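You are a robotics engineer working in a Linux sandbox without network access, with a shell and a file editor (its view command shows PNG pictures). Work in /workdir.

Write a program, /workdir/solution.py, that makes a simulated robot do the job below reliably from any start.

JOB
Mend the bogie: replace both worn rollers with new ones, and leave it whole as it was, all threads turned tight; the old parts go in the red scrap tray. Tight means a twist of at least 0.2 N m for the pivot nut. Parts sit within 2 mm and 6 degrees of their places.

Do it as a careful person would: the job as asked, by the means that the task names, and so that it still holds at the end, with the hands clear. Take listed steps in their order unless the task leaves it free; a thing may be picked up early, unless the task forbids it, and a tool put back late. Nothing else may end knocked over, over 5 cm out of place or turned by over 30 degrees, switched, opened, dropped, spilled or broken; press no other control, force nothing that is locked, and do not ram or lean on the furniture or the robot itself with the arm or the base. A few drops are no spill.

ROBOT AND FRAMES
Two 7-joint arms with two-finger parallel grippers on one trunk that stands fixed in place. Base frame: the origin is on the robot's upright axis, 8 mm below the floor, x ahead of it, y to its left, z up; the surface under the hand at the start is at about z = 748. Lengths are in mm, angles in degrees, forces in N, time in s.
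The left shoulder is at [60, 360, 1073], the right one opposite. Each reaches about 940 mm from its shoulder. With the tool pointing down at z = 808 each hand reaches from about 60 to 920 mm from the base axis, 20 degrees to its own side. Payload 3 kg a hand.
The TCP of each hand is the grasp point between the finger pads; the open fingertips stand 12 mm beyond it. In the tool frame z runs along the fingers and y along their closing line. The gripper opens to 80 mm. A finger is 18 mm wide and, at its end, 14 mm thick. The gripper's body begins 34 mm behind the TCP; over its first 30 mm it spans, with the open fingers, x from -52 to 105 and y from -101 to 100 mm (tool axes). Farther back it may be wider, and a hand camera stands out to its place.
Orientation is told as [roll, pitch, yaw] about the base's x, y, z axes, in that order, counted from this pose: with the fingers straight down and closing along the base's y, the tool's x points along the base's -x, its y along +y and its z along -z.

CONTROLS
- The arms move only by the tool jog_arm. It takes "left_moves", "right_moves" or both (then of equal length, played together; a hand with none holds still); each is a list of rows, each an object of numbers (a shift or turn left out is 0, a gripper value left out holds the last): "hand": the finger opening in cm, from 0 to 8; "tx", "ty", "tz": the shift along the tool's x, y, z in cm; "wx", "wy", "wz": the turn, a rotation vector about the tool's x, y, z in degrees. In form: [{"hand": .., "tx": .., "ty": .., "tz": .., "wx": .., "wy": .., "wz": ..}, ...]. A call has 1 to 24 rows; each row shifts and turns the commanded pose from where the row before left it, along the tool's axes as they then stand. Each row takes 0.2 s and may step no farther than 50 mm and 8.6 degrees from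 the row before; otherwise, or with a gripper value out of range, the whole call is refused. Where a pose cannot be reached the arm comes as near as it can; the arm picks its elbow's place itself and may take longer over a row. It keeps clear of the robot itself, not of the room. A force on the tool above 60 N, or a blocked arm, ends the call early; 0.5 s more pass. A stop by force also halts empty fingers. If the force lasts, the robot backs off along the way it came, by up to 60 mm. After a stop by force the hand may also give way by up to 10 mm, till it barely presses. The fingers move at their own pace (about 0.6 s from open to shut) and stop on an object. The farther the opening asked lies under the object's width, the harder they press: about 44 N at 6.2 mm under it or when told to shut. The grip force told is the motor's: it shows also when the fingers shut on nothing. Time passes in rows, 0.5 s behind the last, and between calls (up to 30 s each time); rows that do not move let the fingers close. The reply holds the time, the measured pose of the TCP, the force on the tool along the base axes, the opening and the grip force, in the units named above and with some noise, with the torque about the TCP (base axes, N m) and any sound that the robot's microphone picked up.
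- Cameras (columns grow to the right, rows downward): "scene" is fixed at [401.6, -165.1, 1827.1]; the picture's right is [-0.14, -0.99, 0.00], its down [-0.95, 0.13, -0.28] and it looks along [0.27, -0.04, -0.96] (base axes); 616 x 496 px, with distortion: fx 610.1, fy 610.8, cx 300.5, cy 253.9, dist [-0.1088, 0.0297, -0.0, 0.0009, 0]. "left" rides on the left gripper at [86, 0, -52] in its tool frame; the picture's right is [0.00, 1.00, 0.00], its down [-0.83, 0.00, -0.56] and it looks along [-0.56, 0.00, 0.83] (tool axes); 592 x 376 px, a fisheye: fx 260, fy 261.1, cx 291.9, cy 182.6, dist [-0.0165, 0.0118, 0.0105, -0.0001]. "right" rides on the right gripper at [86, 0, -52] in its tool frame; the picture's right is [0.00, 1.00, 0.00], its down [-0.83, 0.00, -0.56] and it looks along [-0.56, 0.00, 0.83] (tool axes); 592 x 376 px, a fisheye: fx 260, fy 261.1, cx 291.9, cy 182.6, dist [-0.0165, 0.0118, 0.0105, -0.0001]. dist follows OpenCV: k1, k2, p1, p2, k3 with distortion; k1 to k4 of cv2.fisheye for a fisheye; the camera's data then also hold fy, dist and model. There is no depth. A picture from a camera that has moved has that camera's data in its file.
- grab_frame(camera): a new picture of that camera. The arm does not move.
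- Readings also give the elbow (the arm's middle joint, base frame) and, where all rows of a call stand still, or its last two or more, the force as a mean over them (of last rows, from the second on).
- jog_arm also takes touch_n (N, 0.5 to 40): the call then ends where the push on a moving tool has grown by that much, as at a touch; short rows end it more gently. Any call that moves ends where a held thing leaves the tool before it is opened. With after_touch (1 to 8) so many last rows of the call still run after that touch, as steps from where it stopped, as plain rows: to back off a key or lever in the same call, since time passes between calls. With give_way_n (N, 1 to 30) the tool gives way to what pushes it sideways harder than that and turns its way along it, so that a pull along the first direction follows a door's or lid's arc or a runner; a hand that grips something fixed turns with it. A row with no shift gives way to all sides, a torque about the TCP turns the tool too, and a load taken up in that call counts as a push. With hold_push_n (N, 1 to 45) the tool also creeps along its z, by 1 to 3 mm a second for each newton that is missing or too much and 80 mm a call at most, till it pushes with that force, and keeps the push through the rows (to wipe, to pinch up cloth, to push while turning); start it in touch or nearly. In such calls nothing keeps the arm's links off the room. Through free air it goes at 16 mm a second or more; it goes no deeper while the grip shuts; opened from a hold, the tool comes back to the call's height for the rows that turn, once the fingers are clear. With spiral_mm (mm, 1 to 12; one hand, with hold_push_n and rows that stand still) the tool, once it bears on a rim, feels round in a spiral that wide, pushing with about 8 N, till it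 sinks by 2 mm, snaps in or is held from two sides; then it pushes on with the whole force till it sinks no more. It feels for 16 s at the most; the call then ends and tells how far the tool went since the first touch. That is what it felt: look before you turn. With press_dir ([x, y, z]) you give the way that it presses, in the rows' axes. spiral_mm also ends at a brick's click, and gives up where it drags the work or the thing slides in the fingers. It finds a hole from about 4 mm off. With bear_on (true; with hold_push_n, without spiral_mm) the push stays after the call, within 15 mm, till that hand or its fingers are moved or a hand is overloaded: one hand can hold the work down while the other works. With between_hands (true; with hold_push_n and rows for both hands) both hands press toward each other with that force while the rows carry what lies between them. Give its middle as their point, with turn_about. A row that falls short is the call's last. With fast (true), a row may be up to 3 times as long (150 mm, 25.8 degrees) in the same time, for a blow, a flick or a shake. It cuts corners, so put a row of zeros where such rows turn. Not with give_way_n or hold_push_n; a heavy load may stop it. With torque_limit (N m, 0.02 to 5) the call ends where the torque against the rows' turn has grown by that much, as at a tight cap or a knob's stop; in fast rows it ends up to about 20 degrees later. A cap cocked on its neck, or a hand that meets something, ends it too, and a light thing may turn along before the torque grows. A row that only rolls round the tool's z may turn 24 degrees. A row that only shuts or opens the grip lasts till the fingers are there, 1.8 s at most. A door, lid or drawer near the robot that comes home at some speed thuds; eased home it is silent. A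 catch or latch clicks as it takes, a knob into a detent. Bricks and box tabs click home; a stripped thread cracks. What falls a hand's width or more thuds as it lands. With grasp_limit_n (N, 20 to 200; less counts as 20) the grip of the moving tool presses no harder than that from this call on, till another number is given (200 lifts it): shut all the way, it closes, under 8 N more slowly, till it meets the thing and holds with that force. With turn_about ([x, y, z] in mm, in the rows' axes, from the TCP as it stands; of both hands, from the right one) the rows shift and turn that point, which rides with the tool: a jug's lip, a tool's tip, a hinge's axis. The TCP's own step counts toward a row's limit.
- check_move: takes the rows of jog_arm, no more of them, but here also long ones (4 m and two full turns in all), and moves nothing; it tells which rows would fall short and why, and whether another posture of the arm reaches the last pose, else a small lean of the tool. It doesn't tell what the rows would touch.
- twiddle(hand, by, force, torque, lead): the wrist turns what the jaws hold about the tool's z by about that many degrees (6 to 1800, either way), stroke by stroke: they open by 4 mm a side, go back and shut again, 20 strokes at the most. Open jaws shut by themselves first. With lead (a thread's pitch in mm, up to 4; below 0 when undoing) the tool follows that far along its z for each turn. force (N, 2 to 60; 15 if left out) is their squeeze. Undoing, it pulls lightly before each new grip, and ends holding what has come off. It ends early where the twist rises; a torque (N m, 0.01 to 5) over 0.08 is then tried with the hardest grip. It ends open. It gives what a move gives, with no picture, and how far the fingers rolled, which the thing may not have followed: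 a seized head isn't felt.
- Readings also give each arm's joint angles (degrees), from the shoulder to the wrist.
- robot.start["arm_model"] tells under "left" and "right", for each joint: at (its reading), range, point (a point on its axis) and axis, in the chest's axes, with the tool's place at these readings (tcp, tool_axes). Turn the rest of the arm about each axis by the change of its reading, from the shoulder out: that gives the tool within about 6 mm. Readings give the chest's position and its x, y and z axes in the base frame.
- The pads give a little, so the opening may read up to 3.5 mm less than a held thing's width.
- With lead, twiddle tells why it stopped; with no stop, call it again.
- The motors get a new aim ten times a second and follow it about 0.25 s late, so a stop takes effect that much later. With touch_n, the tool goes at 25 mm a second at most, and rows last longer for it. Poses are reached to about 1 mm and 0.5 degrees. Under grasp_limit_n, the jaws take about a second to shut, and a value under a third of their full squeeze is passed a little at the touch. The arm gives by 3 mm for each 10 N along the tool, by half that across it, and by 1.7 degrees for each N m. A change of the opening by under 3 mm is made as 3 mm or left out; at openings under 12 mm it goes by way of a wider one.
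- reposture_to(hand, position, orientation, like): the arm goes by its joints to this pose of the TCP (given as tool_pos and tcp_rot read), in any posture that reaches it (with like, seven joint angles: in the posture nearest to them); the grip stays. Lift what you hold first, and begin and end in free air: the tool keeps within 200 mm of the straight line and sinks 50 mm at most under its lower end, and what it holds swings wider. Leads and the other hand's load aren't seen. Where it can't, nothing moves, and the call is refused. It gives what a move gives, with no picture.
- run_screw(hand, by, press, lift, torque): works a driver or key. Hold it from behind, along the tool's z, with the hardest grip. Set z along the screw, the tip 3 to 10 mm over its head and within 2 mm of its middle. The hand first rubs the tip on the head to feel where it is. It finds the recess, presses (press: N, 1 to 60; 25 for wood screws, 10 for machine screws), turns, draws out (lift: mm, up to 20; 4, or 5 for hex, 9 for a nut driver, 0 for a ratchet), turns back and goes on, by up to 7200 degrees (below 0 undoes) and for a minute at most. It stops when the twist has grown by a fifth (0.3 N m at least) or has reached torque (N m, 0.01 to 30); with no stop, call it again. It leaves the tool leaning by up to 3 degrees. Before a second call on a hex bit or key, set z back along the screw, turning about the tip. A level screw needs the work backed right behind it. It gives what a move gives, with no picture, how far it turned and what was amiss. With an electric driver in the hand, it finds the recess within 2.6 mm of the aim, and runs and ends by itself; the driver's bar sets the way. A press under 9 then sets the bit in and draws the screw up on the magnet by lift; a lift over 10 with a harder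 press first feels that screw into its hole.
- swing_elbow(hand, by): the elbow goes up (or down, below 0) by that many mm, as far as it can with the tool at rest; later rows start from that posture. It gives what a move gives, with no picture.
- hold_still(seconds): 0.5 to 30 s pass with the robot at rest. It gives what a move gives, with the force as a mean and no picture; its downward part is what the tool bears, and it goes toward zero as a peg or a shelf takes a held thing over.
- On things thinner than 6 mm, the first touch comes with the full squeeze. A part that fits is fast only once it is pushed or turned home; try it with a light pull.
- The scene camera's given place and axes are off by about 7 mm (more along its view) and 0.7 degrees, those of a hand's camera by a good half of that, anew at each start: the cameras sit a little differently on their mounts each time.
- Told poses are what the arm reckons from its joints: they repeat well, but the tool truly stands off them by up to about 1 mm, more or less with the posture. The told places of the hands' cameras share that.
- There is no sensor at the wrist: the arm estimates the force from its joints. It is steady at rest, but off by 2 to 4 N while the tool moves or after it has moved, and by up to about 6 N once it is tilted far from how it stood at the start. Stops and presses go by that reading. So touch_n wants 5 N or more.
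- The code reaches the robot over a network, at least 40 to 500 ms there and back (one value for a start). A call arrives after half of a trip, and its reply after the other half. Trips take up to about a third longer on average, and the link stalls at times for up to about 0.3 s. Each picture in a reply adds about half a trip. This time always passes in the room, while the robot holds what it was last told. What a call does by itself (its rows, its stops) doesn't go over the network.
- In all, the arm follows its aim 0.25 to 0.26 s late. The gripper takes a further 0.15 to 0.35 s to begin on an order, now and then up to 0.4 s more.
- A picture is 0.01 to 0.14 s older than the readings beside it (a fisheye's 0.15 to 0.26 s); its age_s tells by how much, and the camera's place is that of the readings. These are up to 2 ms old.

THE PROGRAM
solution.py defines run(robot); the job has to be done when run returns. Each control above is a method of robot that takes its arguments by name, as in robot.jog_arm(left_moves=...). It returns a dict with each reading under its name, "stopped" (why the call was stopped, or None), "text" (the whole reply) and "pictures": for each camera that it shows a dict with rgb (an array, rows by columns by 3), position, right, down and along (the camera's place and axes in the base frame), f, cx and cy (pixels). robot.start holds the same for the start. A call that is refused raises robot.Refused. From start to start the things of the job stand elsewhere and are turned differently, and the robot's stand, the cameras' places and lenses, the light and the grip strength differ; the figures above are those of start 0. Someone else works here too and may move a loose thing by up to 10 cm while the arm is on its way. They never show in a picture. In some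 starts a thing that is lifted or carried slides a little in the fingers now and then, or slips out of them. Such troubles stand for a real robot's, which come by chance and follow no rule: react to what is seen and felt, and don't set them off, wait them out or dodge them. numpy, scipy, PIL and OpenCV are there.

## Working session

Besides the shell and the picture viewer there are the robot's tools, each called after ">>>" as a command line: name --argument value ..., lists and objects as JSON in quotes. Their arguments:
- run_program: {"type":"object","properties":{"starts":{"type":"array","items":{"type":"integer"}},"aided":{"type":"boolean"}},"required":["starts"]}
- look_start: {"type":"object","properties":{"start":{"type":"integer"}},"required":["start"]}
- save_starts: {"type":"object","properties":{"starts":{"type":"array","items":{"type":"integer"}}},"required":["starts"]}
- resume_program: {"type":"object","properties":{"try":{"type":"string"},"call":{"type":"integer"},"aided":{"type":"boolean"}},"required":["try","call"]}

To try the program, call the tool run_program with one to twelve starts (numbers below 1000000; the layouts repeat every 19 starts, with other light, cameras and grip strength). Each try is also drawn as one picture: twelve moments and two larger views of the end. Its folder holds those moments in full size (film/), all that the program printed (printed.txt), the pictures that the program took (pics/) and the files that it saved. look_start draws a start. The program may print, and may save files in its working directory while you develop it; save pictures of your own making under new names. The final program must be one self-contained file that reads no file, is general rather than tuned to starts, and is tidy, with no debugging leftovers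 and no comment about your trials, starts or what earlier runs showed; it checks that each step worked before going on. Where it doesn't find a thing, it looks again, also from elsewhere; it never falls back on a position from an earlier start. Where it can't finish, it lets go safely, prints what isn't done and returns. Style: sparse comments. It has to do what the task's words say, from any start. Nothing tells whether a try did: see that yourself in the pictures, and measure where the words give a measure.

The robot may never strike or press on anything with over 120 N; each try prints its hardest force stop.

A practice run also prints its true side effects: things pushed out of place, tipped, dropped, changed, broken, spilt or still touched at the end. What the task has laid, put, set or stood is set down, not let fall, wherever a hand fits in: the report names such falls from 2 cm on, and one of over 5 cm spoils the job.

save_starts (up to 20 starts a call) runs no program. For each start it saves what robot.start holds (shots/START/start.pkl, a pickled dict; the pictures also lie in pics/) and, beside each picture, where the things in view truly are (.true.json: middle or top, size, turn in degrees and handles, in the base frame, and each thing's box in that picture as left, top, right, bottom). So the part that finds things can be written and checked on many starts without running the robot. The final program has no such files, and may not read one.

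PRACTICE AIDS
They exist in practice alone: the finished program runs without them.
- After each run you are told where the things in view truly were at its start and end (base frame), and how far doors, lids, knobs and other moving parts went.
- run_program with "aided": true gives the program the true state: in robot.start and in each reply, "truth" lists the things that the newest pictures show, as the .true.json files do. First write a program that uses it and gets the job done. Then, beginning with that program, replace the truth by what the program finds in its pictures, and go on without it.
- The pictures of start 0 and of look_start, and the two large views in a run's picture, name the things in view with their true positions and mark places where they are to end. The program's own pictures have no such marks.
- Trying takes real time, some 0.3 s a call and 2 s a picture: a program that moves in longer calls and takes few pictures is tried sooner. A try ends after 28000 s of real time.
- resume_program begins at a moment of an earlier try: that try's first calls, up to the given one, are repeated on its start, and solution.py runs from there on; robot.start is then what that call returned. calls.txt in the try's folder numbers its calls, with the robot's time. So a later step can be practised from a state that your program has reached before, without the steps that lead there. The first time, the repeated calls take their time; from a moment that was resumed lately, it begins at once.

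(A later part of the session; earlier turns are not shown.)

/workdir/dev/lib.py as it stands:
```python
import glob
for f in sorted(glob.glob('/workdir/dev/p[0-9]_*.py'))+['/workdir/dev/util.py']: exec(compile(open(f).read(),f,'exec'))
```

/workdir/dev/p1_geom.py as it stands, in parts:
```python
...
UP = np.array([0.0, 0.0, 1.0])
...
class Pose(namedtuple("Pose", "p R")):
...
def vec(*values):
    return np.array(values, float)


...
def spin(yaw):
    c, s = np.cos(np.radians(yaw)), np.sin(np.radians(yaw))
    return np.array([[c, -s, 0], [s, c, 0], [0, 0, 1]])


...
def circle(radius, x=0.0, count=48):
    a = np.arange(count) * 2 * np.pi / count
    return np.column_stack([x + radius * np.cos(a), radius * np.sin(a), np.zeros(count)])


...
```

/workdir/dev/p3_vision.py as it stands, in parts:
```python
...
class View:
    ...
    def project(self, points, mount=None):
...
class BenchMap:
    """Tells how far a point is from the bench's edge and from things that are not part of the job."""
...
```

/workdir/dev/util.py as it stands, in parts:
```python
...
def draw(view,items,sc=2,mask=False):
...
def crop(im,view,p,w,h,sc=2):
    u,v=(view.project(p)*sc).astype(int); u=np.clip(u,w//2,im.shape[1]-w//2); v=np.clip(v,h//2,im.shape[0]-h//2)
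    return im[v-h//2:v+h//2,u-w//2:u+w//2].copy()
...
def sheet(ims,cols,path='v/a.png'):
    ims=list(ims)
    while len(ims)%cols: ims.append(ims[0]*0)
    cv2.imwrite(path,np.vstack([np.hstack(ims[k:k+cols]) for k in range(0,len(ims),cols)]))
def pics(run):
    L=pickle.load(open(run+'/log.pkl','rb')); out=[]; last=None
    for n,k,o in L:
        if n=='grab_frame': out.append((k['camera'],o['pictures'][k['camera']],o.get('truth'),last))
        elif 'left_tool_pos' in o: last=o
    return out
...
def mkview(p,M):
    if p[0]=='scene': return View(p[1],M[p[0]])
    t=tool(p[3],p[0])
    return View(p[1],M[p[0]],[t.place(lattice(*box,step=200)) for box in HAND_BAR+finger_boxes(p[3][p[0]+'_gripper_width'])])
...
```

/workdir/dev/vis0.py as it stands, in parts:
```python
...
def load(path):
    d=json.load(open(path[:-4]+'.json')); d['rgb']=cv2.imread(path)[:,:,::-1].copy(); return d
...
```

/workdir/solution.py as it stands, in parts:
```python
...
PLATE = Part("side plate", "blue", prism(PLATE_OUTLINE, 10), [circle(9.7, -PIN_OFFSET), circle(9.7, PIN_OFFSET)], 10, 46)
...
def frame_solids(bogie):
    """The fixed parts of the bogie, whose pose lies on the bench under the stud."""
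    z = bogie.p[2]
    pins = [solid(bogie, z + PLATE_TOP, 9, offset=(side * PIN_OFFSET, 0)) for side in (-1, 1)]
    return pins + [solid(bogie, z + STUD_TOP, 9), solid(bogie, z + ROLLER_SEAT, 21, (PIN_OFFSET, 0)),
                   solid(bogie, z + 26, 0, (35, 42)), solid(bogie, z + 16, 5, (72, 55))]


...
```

>>> run_program --starts '[4,7,10,13,16,18,11,12,15,19,20,21]' --aided true

```text
start 4: the program ran to its end; ended at 307 s after 112 calls; force stops 0; side effects: none; picture: runs/016_start4/film.png
truly, at the start (base frame, mm): side plate middle [738.0, -128.0, 835.0], turned -96.0 degrees; new roller middle [692.0, 14.0, 761.0], turned 65.0 degrees; new roller middle [812.0, 176.0, 761.0], turned 118.0 degrees; pivot nut middle [738.0, -128.0, 851.0], turned 132.0 degrees; worn roller middle [743.0, -80.0, 799.0], turned -96.0 degrees; worn roller middle [732.0, -176.0, 799.0], turned -96.0 degrees; red scrap tray top [729.0, -348.0, 735.0], turned -96.0 degrees; red steel tray middle [729.0, -348.0, 749.0], turned -96.0 degrees
truly, at the end (base frame, mm): side plate middle [579.0, -7.0, 736.0], turned -120.0 degrees; new roller middle [692.0, 14.0, 761.0], turned 65.0 degrees; new roller middle [812.0, 176.0, 761.0], turned 118.0 degrees; pivot nut middle [577.0, -208.0, 739.0], turned 90.0 degrees; worn roller middle [743.0, -80.0, 799.0], turned -96.0 degrees; worn roller middle [684.0, -364.0, 765.0], turned -4.0 degrees; red scrap tray top [729.0, -348.0, 735.0], turned -96.0 degrees; red steel tray middle [729.0, -348.0, 749.0], turned -96.0 degrees
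t263 TROUBLE put the worn roller slipped out
t282 TROUBLE pick the worn roller slipped out
t301 TROUBLE pick the right arm was stopped: stopped in row 10 (right hand): the held thing left the tool; the commanded pose is
t304 TROUBLE recover the worn roller slipped out
Stopped because the worn roller slipped out. Not done: put the worn rollers in the tray; fit the new rollers and the side plate; fit the nut and turn it tight; check the scrap tray.

start 7: the program ran to its end; ended at 746 s after 279 calls; force stops 0; side effects: none; picture: runs/016_start7/film.png
truly, at the start (base frame, mm): side plate middle [762.0, 68.0, 840.0], turned -87.0 degrees; new roller middle [852.0, 252.0, 766.0], turned 73.0 degrees; new roller middle [781.0, 410.0, 766.0], turned -165.0 degrees; pivot nut middle [762.0, 68.0, 853.0], turned -87.0 degrees; worn roller middle [760.0, 116.0, 804.0], turned -87.0 degrees; worn roller middle [764.0, 20.0, 804.0], turned -87.0 degrees; red scrap tray top [787.0, -151.0, 740.0], turned -87.0 degrees; red steel tray middle [787.0, -151.0, 754.0], turned -87.0 degrees
truly, at the end (base frame, mm): side plate middle [762.0, 68.0, 840.0], turned -87.0 degrees; new roller middle [759.0, 116.0, 804.0], turned 30.0 degrees; new roller middle [764.0, 20.0, 804.0], turned 137.0 degrees; pivot nut middle [762.0, 68.0, 853.0], turned -98.0 degrees; worn roller middle [761.0, -99.0, 770.0], turned 168.0 degrees; worn roller middle [791.0, -206.0, 770.0], turned -71.0 degrees; red scrap tray top [788.0, -151.0, 740.0], turned -87.0 degrees
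The bogie is mended.

start 10: the program ran to its end; ended at 533 s after 221 calls; force stops 0; side effects: none; picture: runs/016_start10/film.png
truly, at the start (base frame, mm): side plate middle [797.0, -102.0, 853.0], turned -96.0 degrees; new roller middle [655.0, -99.0, 779.0], turned 64.0 degrees; new roller middle [738.0, 141.0, 779.0], turned 61.0 degrees; pivot nut middle [797.0, -102.0, 870.0], turned -106.0 degrees; worn roller middle [802.0, -54.0, 817.0], turned -96.0 degrees; worn roller middle [792.0, -149.0, 817.0], turned -96.0 degrees; red scrap tray top [788.0, -322.0, 753.0], turned -96.0 degrees
truly, at the end (base frame, mm): side plate middle [903.0, -86.0, 754.0], turned -75.0 degrees; new roller middle [802.0, -54.0, 817.0], turned 88.0 degrees; new roller middle [791.0, -150.0, 817.0], turned 84.0 degrees; pivot nut middle [618.0, -282.0, 757.0], turned -150.0 degrees; worn roller middle [793.0, -269.0, 783.0], turned -96.0 degrees; worn roller middle [785.0, -374.0, 783.0], turned 144.0 degrees; red scrap tray top [788.0, -322.0, 753.0], turned -96.0 degrees
t311 TROUBLE pick the right arm was stopped: stopped in row 3 (right hand): the held thing left the tool; the commanded pose is 
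t314 TROUBLE put the side plate slipped out
t477 TROUBLE follow the side plate is no longer where it was
t516 TROUBLE pick no hand can get at the side plate
t524 TROUBLE pick no hand can get at the side plate
t526 TROUBLE pick no hand can get at the side plate
t528 TROUBLE pick no hand can get at the side plate
t530 TROUBLE transfer the side plate could not be brought to its place (no hand can get at the side plate; the side plate is no long
Stopped because the side plate could not be brought to its place (no hand can get at the side plate; the side plate is no longer where it was). Not done: fit the new rollers and the side plate; fit the nut and turn it tight; check the scrap tray.

start 13: the program ran to its end; ended at 714 s after 252 calls; force stops 0; side effects: none; picture: runs/016_start13/film.png
truly, at the start (base frame, mm): side plate middle [768.0, -119.0, 839.0], turned -97.0 degrees; new roller middle [866.0, -32.0, 765.0], turned -17.0 degrees; new roller middle [710.0, 183.0, 765.0], turned -158.0 degrees; pivot nut middle [768.0, -119.0, 854.0], turned 64.0 degrees; worn roller middle [773.0, -71.0, 803.0], turned -97.0 degrees; worn roller middle [762.0, -167.0, 803.0], turned -97.0 degrees; red scrap tray top [757.0, -339.0, 739.0], turned -97.0 degrees; red steel tray middle [757.0, -339.0, 753.0], turned -97.0 degrees
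truly, at the end (base frame, mm): side plate middle [768.0, -119.0, 839.0], turned -97.0 degrees; new roller middle [762.0, -167.0, 803.0], turned 81.0 degrees; new roller middle [773.0, -71.0, 803.0], turned 165.0 degrees; pivot nut middle [768.0, -119.0, 851.0], turned -169.0 degrees; worn roller middle [764.0, -286.0, 769.0], turned -141.0 degrees; worn roller middle [751.0, -390.0, 769.0], turned -7.0 degrees; red scrap tray top [757.0, -339.0, 739.0], turned -97.0 degrees; red steel tray middle [757.0, -339.0, 753.0], turned -97.0 degrees
The bogie is mended.

start 16: the program ran to its end; ended at 816 s after 277 calls; force stops 0; side effects: none; picture: runs/016_start16/film.png
truly, at the start (base frame, mm): side plate middle [780.0, -147.0, 837.0], turned -95.0 degrees; new roller middle [813.0, 127.0, 763.0], turned -104.0 degrees; new roller middle [824.0, 26.0, 763.0], turned 112.0 degrees; pivot nut middle [780.0, -147.0, 849.0], turned -95.0 degrees; worn roller middle [785.0, -99.0, 801.0], turned -95.0 degrees; worn roller middle [776.0, -195.0, 801.0], turned -95.0 degrees; red scrap tray top [774.0, -367.0, 737.0], turned -95.0 degrees
truly, at the end (base frame, mm): side plate middle [781.0, -147.0, 837.0], turned -96.0 degrees; new roller middle [785.0, -99.0, 801.0], turned -139.0 degrees; new roller middle [776.0, -195.0, 801.0], turned 122.0 degrees; pivot nut middle [780.0, -147.0, 849.0], turned -176.0 degrees; worn roller middle [779.0, -314.0, 767.0], turned -140.0 degrees; worn roller middle [772.0, -418.0, 767.0], turned 25.0 degrees; red scrap tray top [775.0, -367.0, 737.0], turned -95.0 degrees
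The bogie is mended.

start 18: the program ran to its end; ended at 741 s after 259 calls; force stops 0; side effects: none; picture: runs/016_start18/film.png
truly, at the start (base frame, mm): side plate middle [772.0, -219.0, 844.0], turned -95.0 degrees; new roller middle [770.0, -64.0, 770.0], turned -120.0 degrees; new roller middle [836.0, 40.0, 770.0], turned 162.0 degrees; pivot nut middle [772.0, -219.0, 858.0], turned 138.0 degrees; worn roller middle [776.0, -171.0, 808.0], turned -95.0 degrees; worn roller middle [767.0, -267.0, 808.0], turned -95.0 degrees; red scrap tray top [767.0, -439.0, 744.0], turned -95.0 degrees
truly, at the end (base frame, mm): side plate middle [772.0, -219.0, 844.0], turned -96.0 degrees; new roller middle [777.0, -171.0, 808.0], turned -96.0 degrees; new roller middle [767.0, -267.0, 808.0], turned -160.0 degrees; pivot nut middle [772.0, -219.0, 857.0], turned 68.0 degrees; worn roller middle [773.0, -387.0, 774.0], turned -140.0 degrees; worn roller middle [759.0, -491.0, 774.0], turned -5.0 degrees; red scrap tray top [767.0, -439.0, 744.0], turned -95.0 degrees; red steel tray middle [767.0, -439.0, 758.0], turned -95.0 degrees
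The bogie is mended.

start 11: the program ran to its end; ended at 717 s after 251 calls; force stops 0; side effects: none; picture: runs/016_start11/film.png
truly, at the start (base frame, mm): side plate middle [760.0, -116.0, 839.0], turned -94.0 degrees; new roller middle [651.0, -13.0, 765.0], turned -66.0 degrees; new roller middle [764.0, 181.0, 765.0], turned 65.0 degrees; pivot nut middle [760.0, -116.0, 854.0], turned -16.0 degrees; worn roller middle [764.0, -69.0, 803.0], turned -94.0 degrees; worn roller middle [756.0, -164.0, 803.0], turned -94.0 degrees; red scrap tray top [758.0, -337.0, 739.0], turned -94.0 degrees; red steel tray middle [758.0, -337.0, 753.0], turned -94.0 degrees
truly, at the end (base frame, mm): side plate middle [760.0, -116.0, 839.0], turned -94.0 degrees; new roller middle [756.0, -164.0, 803.0], turned -40.0 degrees; new roller middle [764.0, -69.0, 803.0], turned 30.0 degrees; pivot nut middle [760.0, -116.0, 851.0], turned 129.0 degrees; worn roller middle [762.0, -285.0, 769.0], turned -138.0 degrees; worn roller middle [755.0, -387.0, 769.0], turned 11.0 degrees; red scrap tray top [759.0, -337.0, 739.0], turned -94.0 degrees; red steel tray middle [759.0, -337.0, 753.0], turned -94.0 degrees
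t224 TROUBLE put the pivot nut slipped out
The bogie is mended.

start 12: the program ran to its end; ended at 734 s after 289 calls; force stops 0; side effects: none; picture: runs/016_start12/film.png
truly, at the start (base frame, mm): side plate middle [768.0, -54.0, 851.0], turned -87.0 degrees; new roller middle [756.0, 102.0, 777.0], turned 79.0 degrees; new roller middle [749.0, 262.0, 777.0], turned 144.0 degrees; pivot nut middle [768.0, -54.0, 867.0], turned 78.0 degrees; worn roller middle [766.0, -6.0, 815.0], turned -87.0 degrees; worn roller middle [770.0, -102.0, 815.0], turned -87.0 degrees; red scrap tray top [793.0, -273.0, 751.0], turned -87.0 degrees; red steel tray middle [793.0, -273.0, 765.0], turned -87.0 degrees
truly, at the end (base frame, mm): side plate middle [768.0, -54.0, 851.0], turned -88.0 degrees; new roller middle [766.0, -6.0, 815.0], turned 66.0 degrees; new roller middle [770.0, -102.0, 815.0], turned 102.0 degrees; pivot nut middle [768.0, -54.0, 864.0], turned -175.0 degrees; worn roller middle [792.0, -220.0, 781.0], turned -117.0 degrees; worn roller middle [799.0, -324.0, 781.0], turned -72.0 degrees; red scrap tray top [793.0, -273.0, 751.0], turned -87.0 degrees
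The bogie is mended.

start 15: the program ran to its end; ended at 783 s after 258 calls; force stops 0; side effects: none; picture: runs/016_start15/film.png
truly, at the start (base frame, mm): side plate middle [773.0, -78.0, 844.0], turned -91.0 degrees; new roller middle [814.0, 115.0, 770.0], turned 128.0 degrees; new roller middle [639.0, 200.0, 770.0], turned -115.0 degrees; pivot nut middle [773.0, -78.0, 859.0], turned 121.0 degrees; worn roller middle [774.0, -30.0, 808.0], turned -91.0 degrees; worn roller middle [773.0, -126.0, 808.0], turned -91.0 degrees; red scrap tray top [785.0, -298.0, 744.0], turned -91.0 degrees; red steel tray middle [785.0, -298.0, 758.0], turned -91.0 degrees
truly, at the end (base frame, mm): side plate middle [773.0, -77.0, 844.0], turned -91.0 degrees; new roller middle [774.0, -29.0, 808.0], turned 112.0 degrees; new roller middle [772.0, -126.0, 808.0], turned -117.0 degrees; pivot nut middle [773.0, -78.0, 856.0], turned 73.0 degrees; worn roller middle [785.0, -246.0, 774.0], turned -76.0 degrees; worn roller middle [785.0, -351.0, 774.0], turned 149.0 degrees; red scrap tray top [785.0, -298.0, 744.0], turned -91.0 degrees
The bogie is mended.

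start 19: the program ran to its end; ended at 479 s after 213 calls; force stops 0; side effects: none; picture: runs/016_start19/film.png
truly, at the start (base frame, mm): side plate middle [740.0, -228.0, 852.0], turned -97.0 degrees; new roller middle [660.0, -120.0, 778.0], turned -164.0 degrees; new roller middle [831.0, -90.0, 778.0], turned -111.0 degrees; pivot nut middle [740.0, -228.0, 865.0], turned -97.0 degrees; worn roller middle [745.0, -181.0, 816.0], turned -97.0 degrees; worn roller middle [734.0, -276.0, 816.0], turned -97.0 degrees; red scrap tray top [728.0, -449.0, 752.0], turned -97.0 degrees; red steel tray middle [728.0, -449.0, 766.0], turned -97.0 degrees
truly, at the end (base frame, mm): side plate middle [651.0, -104.0, 753.0], turned -127.0 degrees; new roller middle [745.0, -181.0, 816.0], turned -111.0 degrees; new roller middle [734.0, -276.0, 816.0], turned -73.0 degrees; pivot nut middle [580.0, -289.0, 756.0], turned -150.0 degrees; worn roller middle [706.0, -505.0, 782.0], turned -155.0 degrees; worn roller middle [760.0, -400.0, 782.0], turned -37.0 degrees; red scrap tray top [728.0, -449.0, 752.0], turned -97.0 degrees; red steel tray middle [728.0, -449.0, 766.0], turned -97.0 degrees
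t359 TROUBLE put the worn roller slipped out
t444 TROUBLE pick the side plate slipped out
t465 TROUBLE put the side plate slipped out
t469 TROUBLE pick no hand can get at the side plate
t472 TROUBLE pick no hand can get at the side plate
t473 TROUBLE pick no hand can get at the side plate
t475 TROUBLE pick no hand can get at the side plate
t477 TROUBLE transfer the side plate could not be brought to its place (the side plate slipped out; no hand can get at the side plat
Stopped because the side plate could not be brought to its place (the side plate slipped out; no hand can get at the side plate). Not done: fit the new rollers and the side plate; fit the nut and turn it tight; check the scrap tray.

start 20: the program ran to its end; ended at 752 s after 258 calls; force stops 0; side effects: none; picture: runs/016_start20/film.png
truly, at the start (base frame, mm): side plate middle [756.0, 94.0, 842.0], turned -85.0 degrees; new roller middle [646.0, 251.0, 768.0], turned -109.0 degrees; new roller middle [800.0, 271.0, 768.0], turned 84.0 degrees; pivot nut middle [756.0, 94.0, 854.0], turned -85.0 degrees; worn roller middle [752.0, 142.0, 806.0], turned -85.0 degrees; worn roller middle [761.0, 46.0, 806.0], turned -85.0 degrees; red scrap tray top [792.0, -124.0, 742.0], turned -85.0 degrees; red steel tray middle [792.0, -124.0, 756.0], turned -85.0 degrees
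truly, at the end (base frame, mm): side plate middle [756.0, 94.0, 842.0], turned -85.0 degrees; new roller middle [761.0, 46.0, 806.0], turned -149.0 degrees; new roller middle [752.0, 142.0, 806.0], turned 59.0 degrees; pivot nut middle [756.0, 94.0, 854.0], turned -37.0 degrees; worn roller middle [787.0, -73.0, 772.0], turned -85.0 degrees; worn roller middle [795.0, -176.0, 772.0], turned -71.0 degrees; red scrap tray top [792.0, -124.0, 742.0], turned -85.0 degrees
The bogie is mended.

start 21: the program ran to its end; ended at 745 s after 273 calls; force stops 0; side effects: none; picture: runs/016_start21/film.png
truly, at the start (base frame, mm): side plate middle [775.0, -38.0, 834.0], turned -96.0 degrees; new roller middle [699.0, 157.0, 760.0], turned 174.0 degrees; new roller middle [824.0, 199.0, 760.0], turned -71.0 degrees; pivot nut middle [775.0, -38.0, 847.0], turned -2.0 degrees; worn roller middle [781.0, 10.0, 798.0], turned -96.0 degrees; worn roller middle [770.0, -86.0, 798.0], turned -96.0 degrees; red scrap tray top [766.0, -258.0, 734.0], turned -96.0 degrees; red steel tray middle [766.0, -258.0, 748.0], turned -96.0 degrees
truly, at the end (base frame, mm): side plate middle [775.0, -38.0, 834.0], turned -96.0 degrees; new roller middle [770.0, -86.0, 798.0], turned -178.0 degrees; new roller middle [781.0, 10.0, 798.0], turned -122.0 degrees; pivot nut middle [775.0, -38.0, 847.0], turned 132.0 degrees; worn roller middle [772.0, -207.0, 764.0], turned -96.0 degrees; worn roller middle [761.0, -310.0, 764.0], turned 143.0 degrees; red scrap tray top [767.0, -258.0, 734.0], turned -96.0 degrees
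t452 TROUBLE pick the side plate slipped out
The bogie is mended.
```

```bash
cd /workdir; cat > dev/ctx.sh <<'EOF'
#!/bin/sh
# usage: ctx.sh run before after
grep -B$2 -A$3 TROUBLE runs/$1/trace.txt | sed -E 's/ q\[[^]]*\]//; s/jog_arm/j/' | cut -c1-${4:-190}
EOF
chmod +x dev/ctx.sh; dev/ctx.sh 016_start4 9 14
```

```text
82   j t253 r [732.4 -175.9 816.9] [-0.3 -0.1 -75.0] w58.0 F[-1 -1 -0]  
83   j t256 r [732.8 -175.6 921.5] [-0.3 -0.2 -75.0] w58.0 F[-2 -1 -3]  
84   j t257 r [732.5 -175.7 930.7] [-0.4 -0.2 -75.0] w58.0 F[-1 -0 -4]  
>> put 
85   j t261 r [725.6 -399.3 930.8] [-0.1 -0.3 14.9] w58.0 F[-1 -1 -3]  
86   pic#17 right worn roller [725 -399 913] y-6 t0; hand cleaner tin [823 -680 773] y-118 t0; bearing retainer bottle [1057 -565 812] y-112 t0
-- check_grip held [0.9 0.4 17.3] [176.7 33.0 -0.2] | [724.7 -399.1 913.5] y173.7 l0.3 ag0.88 co0.74 ERR [-0.3 -0.1 0.5] dy0.0 tilt0
-- follow scrap tray True [727.9 -348.4 749.3] y84.5 l0.0 ag1.00 co0.93 ERR [-1.1 -0.4 0.3] dy0.5 tilt0
87   j t263 r [724.3 -398.3 828.5] [-0.2 -0.3 15.0] w6.0 F[-1 -0 -0]  STOP r 6: the held thing left the tool
!! TROUBLE in put : the worn roller slipped out
>> recover 
88   j t264 l [480.2 400.2 1080.9] [-0.1 0.2 -0.1] w79.9 F[0 -0 -1]  
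89   j t265 r [724.4 -398.4 828.4] [-0.3 -0.3 14.9] w50.1 F[-1 -0 -0]  
90   j t267 r [724.1 -398.4 930.7] [-0.3 -0.3 14.9] w50.1 F[-2 0 -0]  
>> find worn roller
91   j t269 r [686.9 -395.9 941.6] [-0.2 -10.0 -3.2] w79.9 F[0 -2 -1]  
92   pic#18 right worn roller [684 -364 765] y-4 t0
-- sits_at worn roller False [732.2 -175.4 799.3] y83.8 l0.0 ag0.00 co-0.11 ERR [-10.8 -95.4 0.3] dy0.0 tilt0
-- recognise worn roller True seated=False [682.1 -364.1 765.3] y0.0 l0.0 ag0.74 co0.53 ERR [-1.9 -0.1 0.3] dy0.0 tilt0
>> transfer worn roller
>> pick worn roller
-- best_grip right [742.5 -80.0 817.3] yaw 75 tilt 0
93   j t272 r [741.7 -80.1 932.4] [0.2 0.0 75.2] w79.9 F[-2 -1 1]  
94   j t274 r [743.5 -79.8 872.2] [-0.1 -0.4 74.6] w79.9 F[-1 -3 -0]  
95   j t275 r [742.6 -79.8 859.5] [-0.1 0.3 75.2] w79.9 F[-2 -2 -1]  
96   j t278 r [742.4 -80.2 818.2] [0.3 0.0 75.2] w79.9 F[-1 -2 -1] {'touch_n': 7} 
97   j t280 r [742.4 -80.3 818.0] [0.3 0.0 75.2] w57.3 F[-2 -3 -0]  
98   j t282 r [742.9 -79.9 888.0] [0.2 -0.1 75.2] w4.6 F[-2 -3 -2]  STOP r 8: the held thing left the tool
!! TROUBLE in pick : the worn roller slipped out
>> recover 
99   j t283 l [480.1 400.3 1080.9] [-0.1 0.2 -0.1] w79.9 F[1 0 -1]  
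100   j t284 r [742.8 -79.9 887.8] [0.2 -0.1 75.2] w49.8 F[-2 -2 -2]  
101   j t286 r [742.9 -79.9 931.9] [0.2 -0.2 75.2] w49.8 F[-1 -2 1]  
>> find worn roller
102   j t288 r [708.5 -93.8 940.5] [0.0 -9.8 22.3] w79.8 F[-1 -1 -1]  
103   pic#19 right worn roller [743 -81 799] y-97 t0
-- sits_at worn roller True [743.2 -79.9 797.8] y83.3 l0.0 ag0.88 co0.69 ERR [0.2 1.1 -1.2] dy0.0 tilt0
-- recognise worn roller True seated=True [742.5 -80.0 799.3] y83.8 l0.0 ag0.87 co0.70 ERR [-0.5 1.0 0.3] dy0.0 tilt0
>> pick worn roller
-- best_grip right [742.5 -80.0 817.3] yaw 75 tilt 0
104   j t291 r [742.4 -80.0 932.1] [-0.2 0.0 75.2] w79.8 F[-1 -1 -0]  
105   j t293 r [742.4 -79.2 872.0] [-0.2 0.0 75.1] w79.8 F[-1 -2 0]  
106   j t294 r [742.8 -79.9 858.8] [0.1 -0.2 74.8] w79.8 F[-0 -1 0]  
107   j t297 r [742.2 -80.1 817.3] [0.1 -0.2 74.8] w79.8 F[-0 -2 0] {'touch_n': 7} 
108   j t299 r [742.3 -80.3 817.2] [0.1 0.3 74.8] w57.4 F[-0 -2 -0]  
109   j t301 r [742.6 -80.3 908.9] [0.0 0.3 74.9] w47.5 F[-2 -1 -0]  STOP r 10: the held thing left the tool
!! TROUBLE in pick : the right arm was stopped: stopped in row 10 (right hand): the held thing left the tool; the commanded pose is now the measured one
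>> recover 
110   j t303 l [480.1 400.3 1080.9] [-0.1 0.2 -0.1] w79.9 F[1 -0 -2]  
111   j t304 r [743.1 -80.0 931.2] [0.0 0.3 74.9] w0.0 F[-2 -2 -1]  
!! TROUBLE in recover : the worn roller slipped out
>> withdraw 
112   j t307 r [479.5 -400.3 1080.0] [0.0 -0.1 -0.1] w0.0 F[-2 -1 0]  
```

```bash
cd /workdir; dev/ctx.sh 016_start10 6 9 | head -75
```

```text
73   j t302 r [796.4 -102.7 915.3] [0.1 0.1 84.1] w71.4 F[2 -0 -2]  
74   j t303 r [797.1 -101.6 903.4] [-0.4 -0.1 83.6] w71.4 F[0 1 -1]  
75   j t306 r [796.2 -102.6 860.4] [0.1 0.1 84.1] w71.4 F[0 1 -1] {'touch_n': 7} 
76   j t308 r [796.1 -102.5 860.1] [0.1 0.1 84.1] w45.4 F[1 0 -0]  
77   j t310 r [796.1 -103.0 903.5] [0.1 0.1 84.1] w45.4 F[0 -0 -6]  
78   j t311 r [796.2 -102.4 948.8] [0.0 0.0 84.1] w35.5 F[1 -2 -0]  STOP r 3: the held thing left the tool SOUND [('heard', 'thud')]
!! TROUBLE in pick : the right arm was stopped: stopped in row 3 (right hand): the held thing left the tool; the commanded pose is now the measured one
>> recover 
79   j t312 l [481.6 400.4 1081.1] [0.1 0.3 -0.3] w80.0 F[-1 1 -0]  
>> put 
80   j t314 r [635.9 37.8 948.2] [0.0 0.0 60.2] w0.0 F[2 2 -3]  
!! TROUBLE in put : the side plate slipped out
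>> recover 
81   j t315 l [481.5 400.4 1081.1] [0.1 0.3 -0.3] w80.0 F[0 -0 0]  
82   j t316 r [636.2 37.4 948.1] [0.0 0.0 60.2] w49.8 F[2 2 -3]  
>> find side plate
83   j t318 r [605.7 16.7 958.7] [0.1 -10.0 34.4] w79.8 F[-0 -1 -1]  
84   pic#15 right side plate [903 -86 754] y-75 t0
-- sits_at side plate False [796.6 -102.3 852.3] y84.0 l0.0 ag0.00 co-0.04 ERR [-106.4 -16.3 98.3] dy-21.0 tilt0
-- recognise side plate False seated=False [636.0 38.0 940.4] y60.1 l0.1 ag0.05 co0.04 ERR [-267.0 124.0 186.4] dy-44.9 tilt0
85   j t321 r [481.2 -399.9 1080.8] [0.1 0.0 0.3] w79.8 F[-2 -0 -2]  
--
-- best_grip right [463.6 30.3 761.8] yaw -269 tilt 0
177   j t474 r [801.5 -54.8 948.7] [-0.1 -10.3 68.9] w80.0 F[-2 1 -4]  
178   j t477 r [464.2 31.4 948.6] [0.3 0.0 90.3] w70.9 F[3 -2 0]  
179   pic#38 right 
-- sits_at side plate False [796.6 -102.3 852.3] y84.0 l0.0 ag0.00 co0.00 ERR [-106.4 -16.3 98.3] dy-21.0 tilt0
-- recognise side plate False seated=False [463.6 30.3 753.3] y90.7 l0.0 ag0.00 co0.14 ERR [-439.4 116.3 -0.7] dy-14.3 tilt0
!! TROUBLE in follow : the side plate is no longer where it was
>> recover 
180   j t478 l [480.8 400.5 1079.8] [0.0 0.3 0.1] w80.0 F[-1 3 0]  
181   j t479 r [464.4 31.2 948.5] [0.4 0.0 90.3] w70.9 F[2 -2 0]  
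>> find side plate
182   j t481 r [436.2 4.3 959.1] [-0.1 -10.1 44.2] w80.0 F[2 -1 -2]  
183   pic#39 right 
-- sits_at side plate False [796.8 -102.4 857.3] y85.0 l0.0 ag0.09 co-0.04 ERR [-106.2 -16.4 103.3] dy-20.0 tilt0
-- recognise side plate False seated=False [463.6 30.3 753.3] y90.7 l0.0 ag0.04 co0.10 ERR [-439.4 116.3 -0.7] dy-14.3 tilt0
184   j t484 r [481.0 -400.5 1079.6] [-0.1 -0.2 0.0] w80.0 F[-0 1 -4]  
--
205   j t516 r [540.4 -439.8 1109.4] [0.0 -15.2 35.3] w80.0 F[-0 -0 -1]  
206   pic#47 right 
-- sits_at side plate False [796.6 -102.3 852.3] y84.0 l0.0 ag0.00 co-0.00 ERR [-106.4 -16.3 98.3] dy-21.0 tilt0
-- recognise side plate True seated=False [906.3 -85.6 753.3] y106.1 l0.0 ag0.51 co0.50 ERR [3.3 0.4 -0.7] dy1.1 tilt0
>> pick side plate
-- best_grip None
!! TROUBLE in pick : no hand can get at the side plate
>> recover 
207   j t517 l [479.6 400.3 1079.6] [0.0 -0.1 -0.1] w80.0 F[-1 3 1]  
208   j t518 r [540.3 -439.9 1109.3] [0.0 -15.1 35.2] w80.0 F[-0 -0 -1]  
>> find side plate
209   j t522 r [832.8 -110.4 957.6] [-0.1 -19.8 18.1] w80.0 F[-0 -1 -2]  
210   j t524 r [834.2 -107.4 957.9] [-0.1 -19.8 18.2] w80.0 F[-0 -1 -2]  
211   pic#48 right 
-- sits_at side plate False [796.6 -102.3 852.1] y83.9 l0.0 ag0.02 co-0.20 ERR [-106.4 -16.3 98.1] dy-21.1 tilt0
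-- recognise side plate True seated=False [902.8 -87.1 753.3] y104.7 l0.0 ag0.86 co0.85 ERR [-0.2 -1.1 -0.7] dy-0.3 tilt0
>> pick side plate
-- best_grip None
!! TROUBLE in pick : no hand can get at the side plate
>> recover 
212   j t525 l [479.4 400.3 1079.8] [0.0 0.0 -0.1] w80.0 F[-0 0 0]  
213   j t525 r [834.2 -107.5 957.7] [-0.1 -19.8 18.2] w80.0 F[-0 -1 -2]  
>> find side plate
214   j t526 r [829.7 -111.0 958.2] [-0.1 -20.3 17.7] w80.0 F[2 -0 -0]  
215   pic#49 right 
-- sits_at side plate False [796.4 -102.3 850.8] y84.6 l0.0 ag0.01 co-0.18 ERR [-106.6 -16.3 96.8] dy-20.4 tilt0
-- recognise side plate True seated=False [902.7 -87.2 753.3] y104.9 l0.0 ag0.86 co0.76 ERR [-0.3 -1.2 -0.7] dy-0.1 tilt0
>> pick side plate
-- best_grip None
!! TROUBLE in pick : no hand can get at the side plate
>> recover 
216   j t527 l [479.4 400.4 1079.8] [0.0 -0.1 -0.1] w80.0 F[-0 0 0]  
217   j t528 r [829.7 -111.0 958.3] [-0.1 -20.3 17.7] w80.0 F[2 -1 -0]  
>> find side plate
218   pic#50 right 
-- sits_at side plate False [796.4 -102.3 851.0] y84.5 l0.0 ag0.01 co-0.18 ERR [-106.6 -16.3 97.0] dy-20.5 tilt0
```

```bash
cd /workdir; for s in 11 19 21; do echo == $s; dev/ctx.sh 016_start$s 4 10 | grep -v -E "sits_at| l \[4[78]|>> recover" | head -56; done
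```

```text
== 11
51   j t222 r [599.4 -237.3 934.0] [0.0 -0.1 30.2] w24.4 F[0 -1 0]  
52   pic#11 right pivot nut [600 -237 926] y150 t0
-- check_grip held [-0.1 0.1 8.0] [0.0 -180.0 0.2] | [599.5 -237.2 926.0] y30.2 l0.1 ag0.85 co0.26 ERR [-0.5 -0.2 -0.0] dy0.2 tilt0
53   j t224 r [599.2 -236.4 778.2] [-0.2 0.0 29.9] w0.0 F[-0 0 0]  STOP r 7: the held thing left the tool SOUND [('heard', 'thud')]
!! TROUBLE in put : the pivot nut slipped out
55   j t226 r [599.1 -236.3 778.3] [-0.2 0.0 29.8] w49.8 F[-0 1 0]  
56   j t229 r [598.9 -236.8 934.9] [-0.2 0.0 29.8] w49.8 F[-0 0 1]  
>> find pivot nut
57   j t230 r [563.6 -244.9 944.0] [0.0 -10.1 12.7] w79.9 F[0 0 -2]  
58   pic#12 right pivot nut [601 -237 742] y150 t0
-- recognise pivot nut True seated=False [599.6 -236.2 741.7] y28.9 l0.0 ag0.85 co0.54 ERR [-1.4 0.8 -0.3] dy-1.1 tilt0
>> transfer side plate
== 19
114   pic#21 right worn roller [721 -501 931] y-157 t0
-- check_grip held [-0.4 0.1 17.8] [-12.6 -179.5 -0.1] | [721.8 -500.4 930.6] y23.4 l0.4 ag0.88 co0.65 ERR [0.8 0.6 -0.4] dy0.0 tilt0
-- follow scrap tray True [726.4 -449.9 765.9] y83.1 l0.0 ag0.98 co0.82 ERR [-1.6 -0.9 -0.1] dy0.1 tilt0
115   j t359 r [720.3 -500.3 846.0] [0.2 0.1 14.9] w26.4 F[-2 1 -1]  STOP r 5: the held thing left the tool SOUND [('heard', 'thud')]
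!! TROUBLE in put : the worn roller slipped out
117   j t361 r [720.3 -500.7 846.5] [0.2 0.1 14.9] w49.6 F[-2 2 0]  
118   j t363 r [720.8 -500.3 947.7] [0.2 0.1 14.9] w49.6 F[-1 2 0]  
>> find worn roller
119   j t365 r [684.2 -492.2 958.1] [0.2 -10.0 -11.8] w79.7 F[-1 1 1]  
120   pic#22 right worn roller [706 -505 782] y-155 t0
-- recognise worn roller True seated=False [707.2 -506.7 781.9] y0.0 l0.0 ag0.57 co0.70 ERR [1.2 -1.7 -0.1] dy0.0 tilt0
>> transfer new roller
--
178   pic#39 right 
-- follow side plate True [598.3 -27.2 752.9] y59.6 l0.0 ag0.92 co0.76 ERR [0.3 -0.2 -0.1] dy-0.4 tilt0
179   j t442 r [598.5 -27.2 760.9] [0.0 0.1 60.3] w45.3 F[-1 -0 2]  
180   j t444 r [598.4 -27.5 781.8] [-0.2 0.3 60.2] w0.0 F[-0 0 -0]  STOP r 4: the held thing left the tool
!! TROUBLE in pick : the side plate slipped out
182   j t446 r [598.3 -27.4 781.7] [-0.1 0.2 60.2] w50.5 F[-0 0 -0]  
183   j t448 r [597.9 -27.2 948.9] [-0.1 0.2 60.2] w50.5 F[-2 -1 -1]  
>> find side plate
184   j t450 r [567.2 -47.1 957.1] [-0.1 -10.0 31.5] w80.0 F[0 1 0]  
185   pic#40 right side plate [599 -27 753] y-120 t0
-- recognise side plate True seated=False [597.9 -27.5 752.9] y60.1 l0.0 ag1.00 co0.83 ERR [-1.1 -0.5 -0.1] dy0.1 tilt0
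>> pick side plate
--
194   j t461 r [598.8 -28.4 780.7] [-0.4 0.0 59.9] w45.3 F[-2 -0 -4]  
195   j t463 r [598.2 -28.7 949.1] [-0.4 0.0 59.9] w45.3 F[-2 1 -3]  
>> put 
196   j t465 r [666.1 -124.3 947.8] [-0.5 -0.2 70.9] w7.8 F[-1 0 0]  STOP r 5: the held thing left the tool SOUND [('heard', 'thud')]
!! TROUBLE in put : the side plate slipped out
198   j t466 r [666.1 -124.7 947.7] [-0.5 -0.2 70.8] w50.5 F[-2 -1 0]  
>> find side plate
199   j t469 r [632.2 -137.5 958.1] [0.0 -10.1 21.4] w80.0 F[-0 1 -0]  
200   pic#44 right side plate [651 -104 753] y-127 t0
-- recognise side plate True seated=False [649.9 -102.9 752.9] y53.6 l0.0 ag0.99 co0.84 ERR [-1.1 1.1 -0.1] dy0.6 tilt0
>> pick side plate
-- best_grip None
!! TROUBLE in pick : no hand can get at the side plate
202   j t470 r [632.2 -137.6 958.0] [0.0 -10.1 21.5] w80.0 F[-1 1 -0]  
>> find side plate
203   j t472 r [615.7 -116.9 957.8] [0.1 -10.0 23.3] w80.0 F[-0 0 0]  
204   pic#45 right 
-- recognise side plate True seated=False [650.4 -103.0 752.9] y53.4 l0.0 ag1.00 co0.83 ERR [-0.6 1.0 -0.1] dy0.4 tilt0
>> pick side plate
-- best_grip None
!! TROUBLE in pick : no hand can get at the side plate
206   j t473 r [615.8 -117.3 957.8] [0.1 -10.0 23.2] w80.0 F[-1 0 0]  
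>> find side plate
207   pic#46 right 
-- recognise side plate True seated=False [650.4 -103.5 752.9] y53.4 l0.0 ag1.00 co0.83 ERR [-0.6 0.5 -0.1] dy0.4 tilt0
>> pick side plate
-- best_grip None
!! TROUBLE in pick : no hand can get at the side plate
209   j t475 r [615.8 -117.3 957.8] [0.1 -10.0 23.2] w80.0 F[-1 0 0]  
>> find side plate
== 21
-- follow side plate True [575.9 -277.1 735.8] y30.4 l0.0 ag0.91 co0.84 ERR [-0.1 -0.1 0.8] dy-0.6 tilt0
177   j t449 r [576.9 -276.6 744.6] [0.0 0.0 30.1] w45.6 F[-1 1 1]  
178   j t450 r [576.4 -276.6 763.9] [0.0 0.0 30.1] w45.6 F[1 0 -4]  
179   j t452 r [576.1 -277.4 891.7] [-0.1 -0.3 30.0] w0.0 F[1 0 -1]  STOP r 5: the held thing left the tool
!! TROUBLE in pick : the side plate slipped out
181   j t454 r [576.6 -276.7 892.1] [-0.1 -0.3 30.1] w50.5 F[0 0 -0]  
182   j t456 r [576.4 -277.5 930.4] [-0.1 -0.3 30.1] w50.5 F[1 1 -1]  
>> find side plate
183   j t457 r [538.7 -283.6 941.0] [0.1 -9.8 8.9] w80.2 F[1 0 -1]  
184   pic#39 right 
-- recognise side plate True seated=False [575.7 -277.3 735.8] y30.4 l0.0 ag1.00 co0.86 ERR [-0.3 -0.3 0.8] dy0.4 tilt0
>> pick side plate
```

```bash
cd /workdir; sed -n '/^84 /,/>> transfer worn/p' runs/016_start10/trace.txt | sed -E 's/ q\[[^]]*\]//; s/jog_arm/j/' | cut -c1-190 | grep -v sits_at; grep -n "TROUBLE" -B3 -A8 runs/014_start*/trace.txt | grep -A12 -B3 "slipped" | cut -c1-200 | sed -E 's/ q\[[^]]*\]//' | head -20
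```

```text
84   pic#15 right side plate [903 -86 754] y-75 t0
-- recognise side plate False seated=False [636.0 38.0 940.4] y60.1 l0.1 ag0.05 co0.04 ERR [-267.0 124.0 186.4] dy-44.9 tilt0
85   j t321 r [481.2 -399.9 1080.8] [0.1 0.0 0.3] w79.8 F[-2 -0 -2]  
86   j t324 l [553.4 177.3 957.9] [0.0 -9.8 -52.3] w80.0 F[-1 1 2]  
87   pic#16 left 
-- recognise side plate False seated=False [636.0 38.0 940.4] y60.1 l0.1 ag0.00 co-0.00 ERR [-267.0 124.0 186.4] dy-44.9 tilt0
88   j t327 l [539.3 -65.2 958.9] [0.0 -10.4 -9.9] w80.0 F[0 0 0]  
89   pic#17 left 
-- recognise side plate True seated=False [463.6 30.3 753.3] y90.7 l0.0 ag0.49 co0.42 ERR [-439.4 116.3 -0.7] dy-14.3 tilt0
>> transfer worn roller
```

```bash
cd /workdir; cat > dev/t.py <<'EOF'
import sys; sys.path.insert(0,'dev')
from lib import *
run='runs/016_start10'; ps=pics(run); st=pickle.load(open(run+'/state.pkl','rb')); M=st['mounts']; bogie=Pose(*st['bogie'])
V=[mkview(p,M) for p in ps[:18]]
fake=Pose(vec(463.6,30.3,753.3),spin(90.7))
views=V[:2]+V[4:9]+V[2:4]
m=BenchMap(views,bogie.p[2],frame_solids(bogie),bogie.p)
im=np.dstack([np.clip(m.distance*2+128,0,255).astype(np.uint8)]*3).copy()
o=np.rint((m.outline[:,0]-m.CORNER)/5).astype(np.int32)[:,::-1].copy(); cv2.polylines(im,[o],True,(0,0,255),1)
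cv2.circle(im,(int((30+800)/5),int((463-250)/5)),2,(0,255,0),-1)
im=cv2.resize(im[::-1,::-1],(592,376))
sheet([draw(V[15],[],1),draw(V[17],[(PLATE,fake)],1,True),im,draw(V[0],[],1)],2)
EOF
python3 dev/t.py
```

```text
(no output)
```

View /workdir/v/a.png

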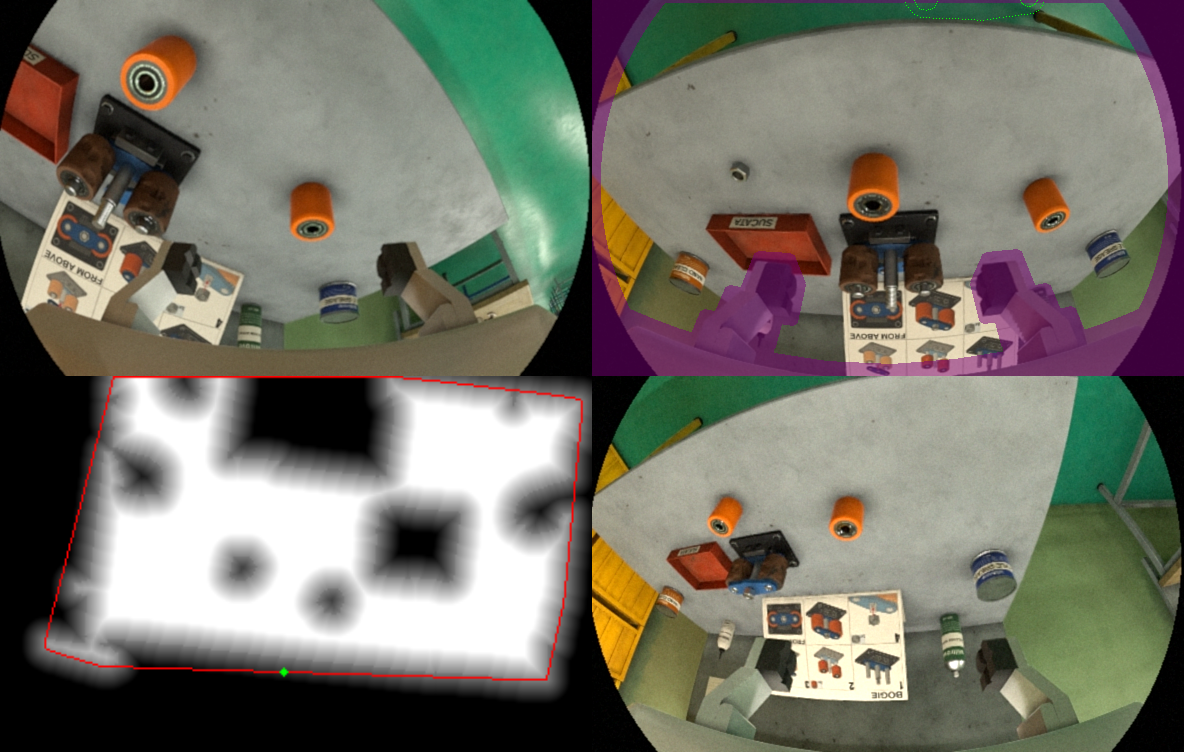

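```bash
cd /workdir; cat > dev/t.py <<'EOF'
import sys; sys.path.insert(0,'dev')
from lib import *
run='runs/016_start10'; ps=pics(run)
for t in ps[15][2]: print(t)
L=pickle.load(open(run+'/log.pkl','rb')); print(L[77][2]['text'])
st=pickle.load(open(run+'/state.pkl','rb')); M=st['mounts']; bogie=Pose(*st['bogie'])
ims=[]
for k in (17,24,25,30):
    v=mkview(ps[k],M); im=draw(v,[],3)
    for s in frame_solids(bogie):
        x,y,c,sn,hx,hy,r,top=s
        o=np.vstack([circle(max(r,.1),count=16)+[a*hx,b*hy,0] for a in(-1,1) for b in(-1,1)])@np.array([[c,sn,0],[-sn,c,0],[0,0,1]])+[x,y,top]
        cv2.polylines(im,[cv2.convexHull(np.rint((v.project(o)+.5)*3).astype(np.int32))],True,(0,255,0),1)
    ims.append(crop(im,v,bogie.p+UP*40,600,500,3))
sheet(ims,2)
EOF
python3 dev/t.py; nproc
```

```text
{'name': 'side plate', 'centre': [903.0, -86.0, 754.0], 'size': [130.0, 46.0, 10.0], 'yaw': -75.0, 'tilt': 0, 'foot_top_z': [749.0, 759.0]}
{'name': 'new roller', 'centre': [655.0, -99.0, 779.0], 'size': [58.0, 58.0, 60.0], 'yaw': 64.0, 'tilt': 0, 'foot_top_z': [749.0, 809.0]}
{'name': 'new roller', 'centre': [738.0, 141.0, 779.0], 'size': [58.0, 58.0, 60.0], 'yaw': 61.0, 'tilt': 0, 'foot_top_z': [749.0, 809.0]}
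{'name': 'pivot nut', 'centre': [618.0, -282.0, 757.0], 'size': [29.0, 25.0, 15.0], 'yaw': -150.0, 'tilt': 0, 'foot_top_z': [749.0, 764.0]}
{'name': 'worn roller', 'centre': [802.0, -54.0, 817.0], 'size': [58.0, 58.0, 60.0], 'yaw': -96.0, 'tilt': 0, 'foot_top_z': [787.0, 847.0]}
{'name': 'worn roller', 'centre': [792.0, -149.0, 817.0], 'size': [58.0, 58.0, 60.0], 'yaw': -96.0, 'tilt': 0, 'foot_top_z': [787.0, 847.0]}
{'name': 'red scrap tray', 'top': [788.0, -322.0, 753.0], 'size': [192.0, 142.0], 'yaw': -96.0}
{'name': 'red steel tray', 'centre': [788.0, -322.0, 767.0], 'size': [200.0, 150.0, 36.0], 'yaw': -96.0, 'tilt': 0, 'foot_top_z': [749.0, 785.0]}
t: 310.8
left_tool_pos: [481.5, 400.4, 1081.1]
left_tcp_rot: [0.1, 0.3, -0.3]
left_force: [-0.5, 0.8, 0.0]
left_ft_torque: [0.11, -0.14, 0.07]
left_gripper_width: 80.0
left_gripper_force: 0.0
left_joint angles: [-14.5, -22.1, 8.4, 140.0, 3.4, 62.2, -8.6]
left_elbow: [21.1, 337.2, 1396.0]
right_tool_pos: [796.2, -102.4, 948.8]
right_tcp_rot: [0.0, 0.0, 84.1]
right_force: [0.7, -1.5, -0.5]
right_ft_torque: [0.38, 0.15, 0.13]
right_gripper_width: 35.5
right_gripper_force: 0.0
right_joint angles: [11.2, 53.6, 14.8, 55.4, -12.6, 72.2, -60.1]
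right_elbow: [352.0, -281.1, 1196.2]
right joints allow a turn about the tool's z of: [190.0, -160.0]
chest position: [-0.1, 0.1, 1073.0]
chest axes: [[1.0, 0.0, 0.0001], [0.0, 1.0, 0.0], [-0.0001, 0.0, 1.0]]
heard: thud
stopped in row 3 (right hand): the held thing left the tool; the commanded pose is now the measured one
2
```

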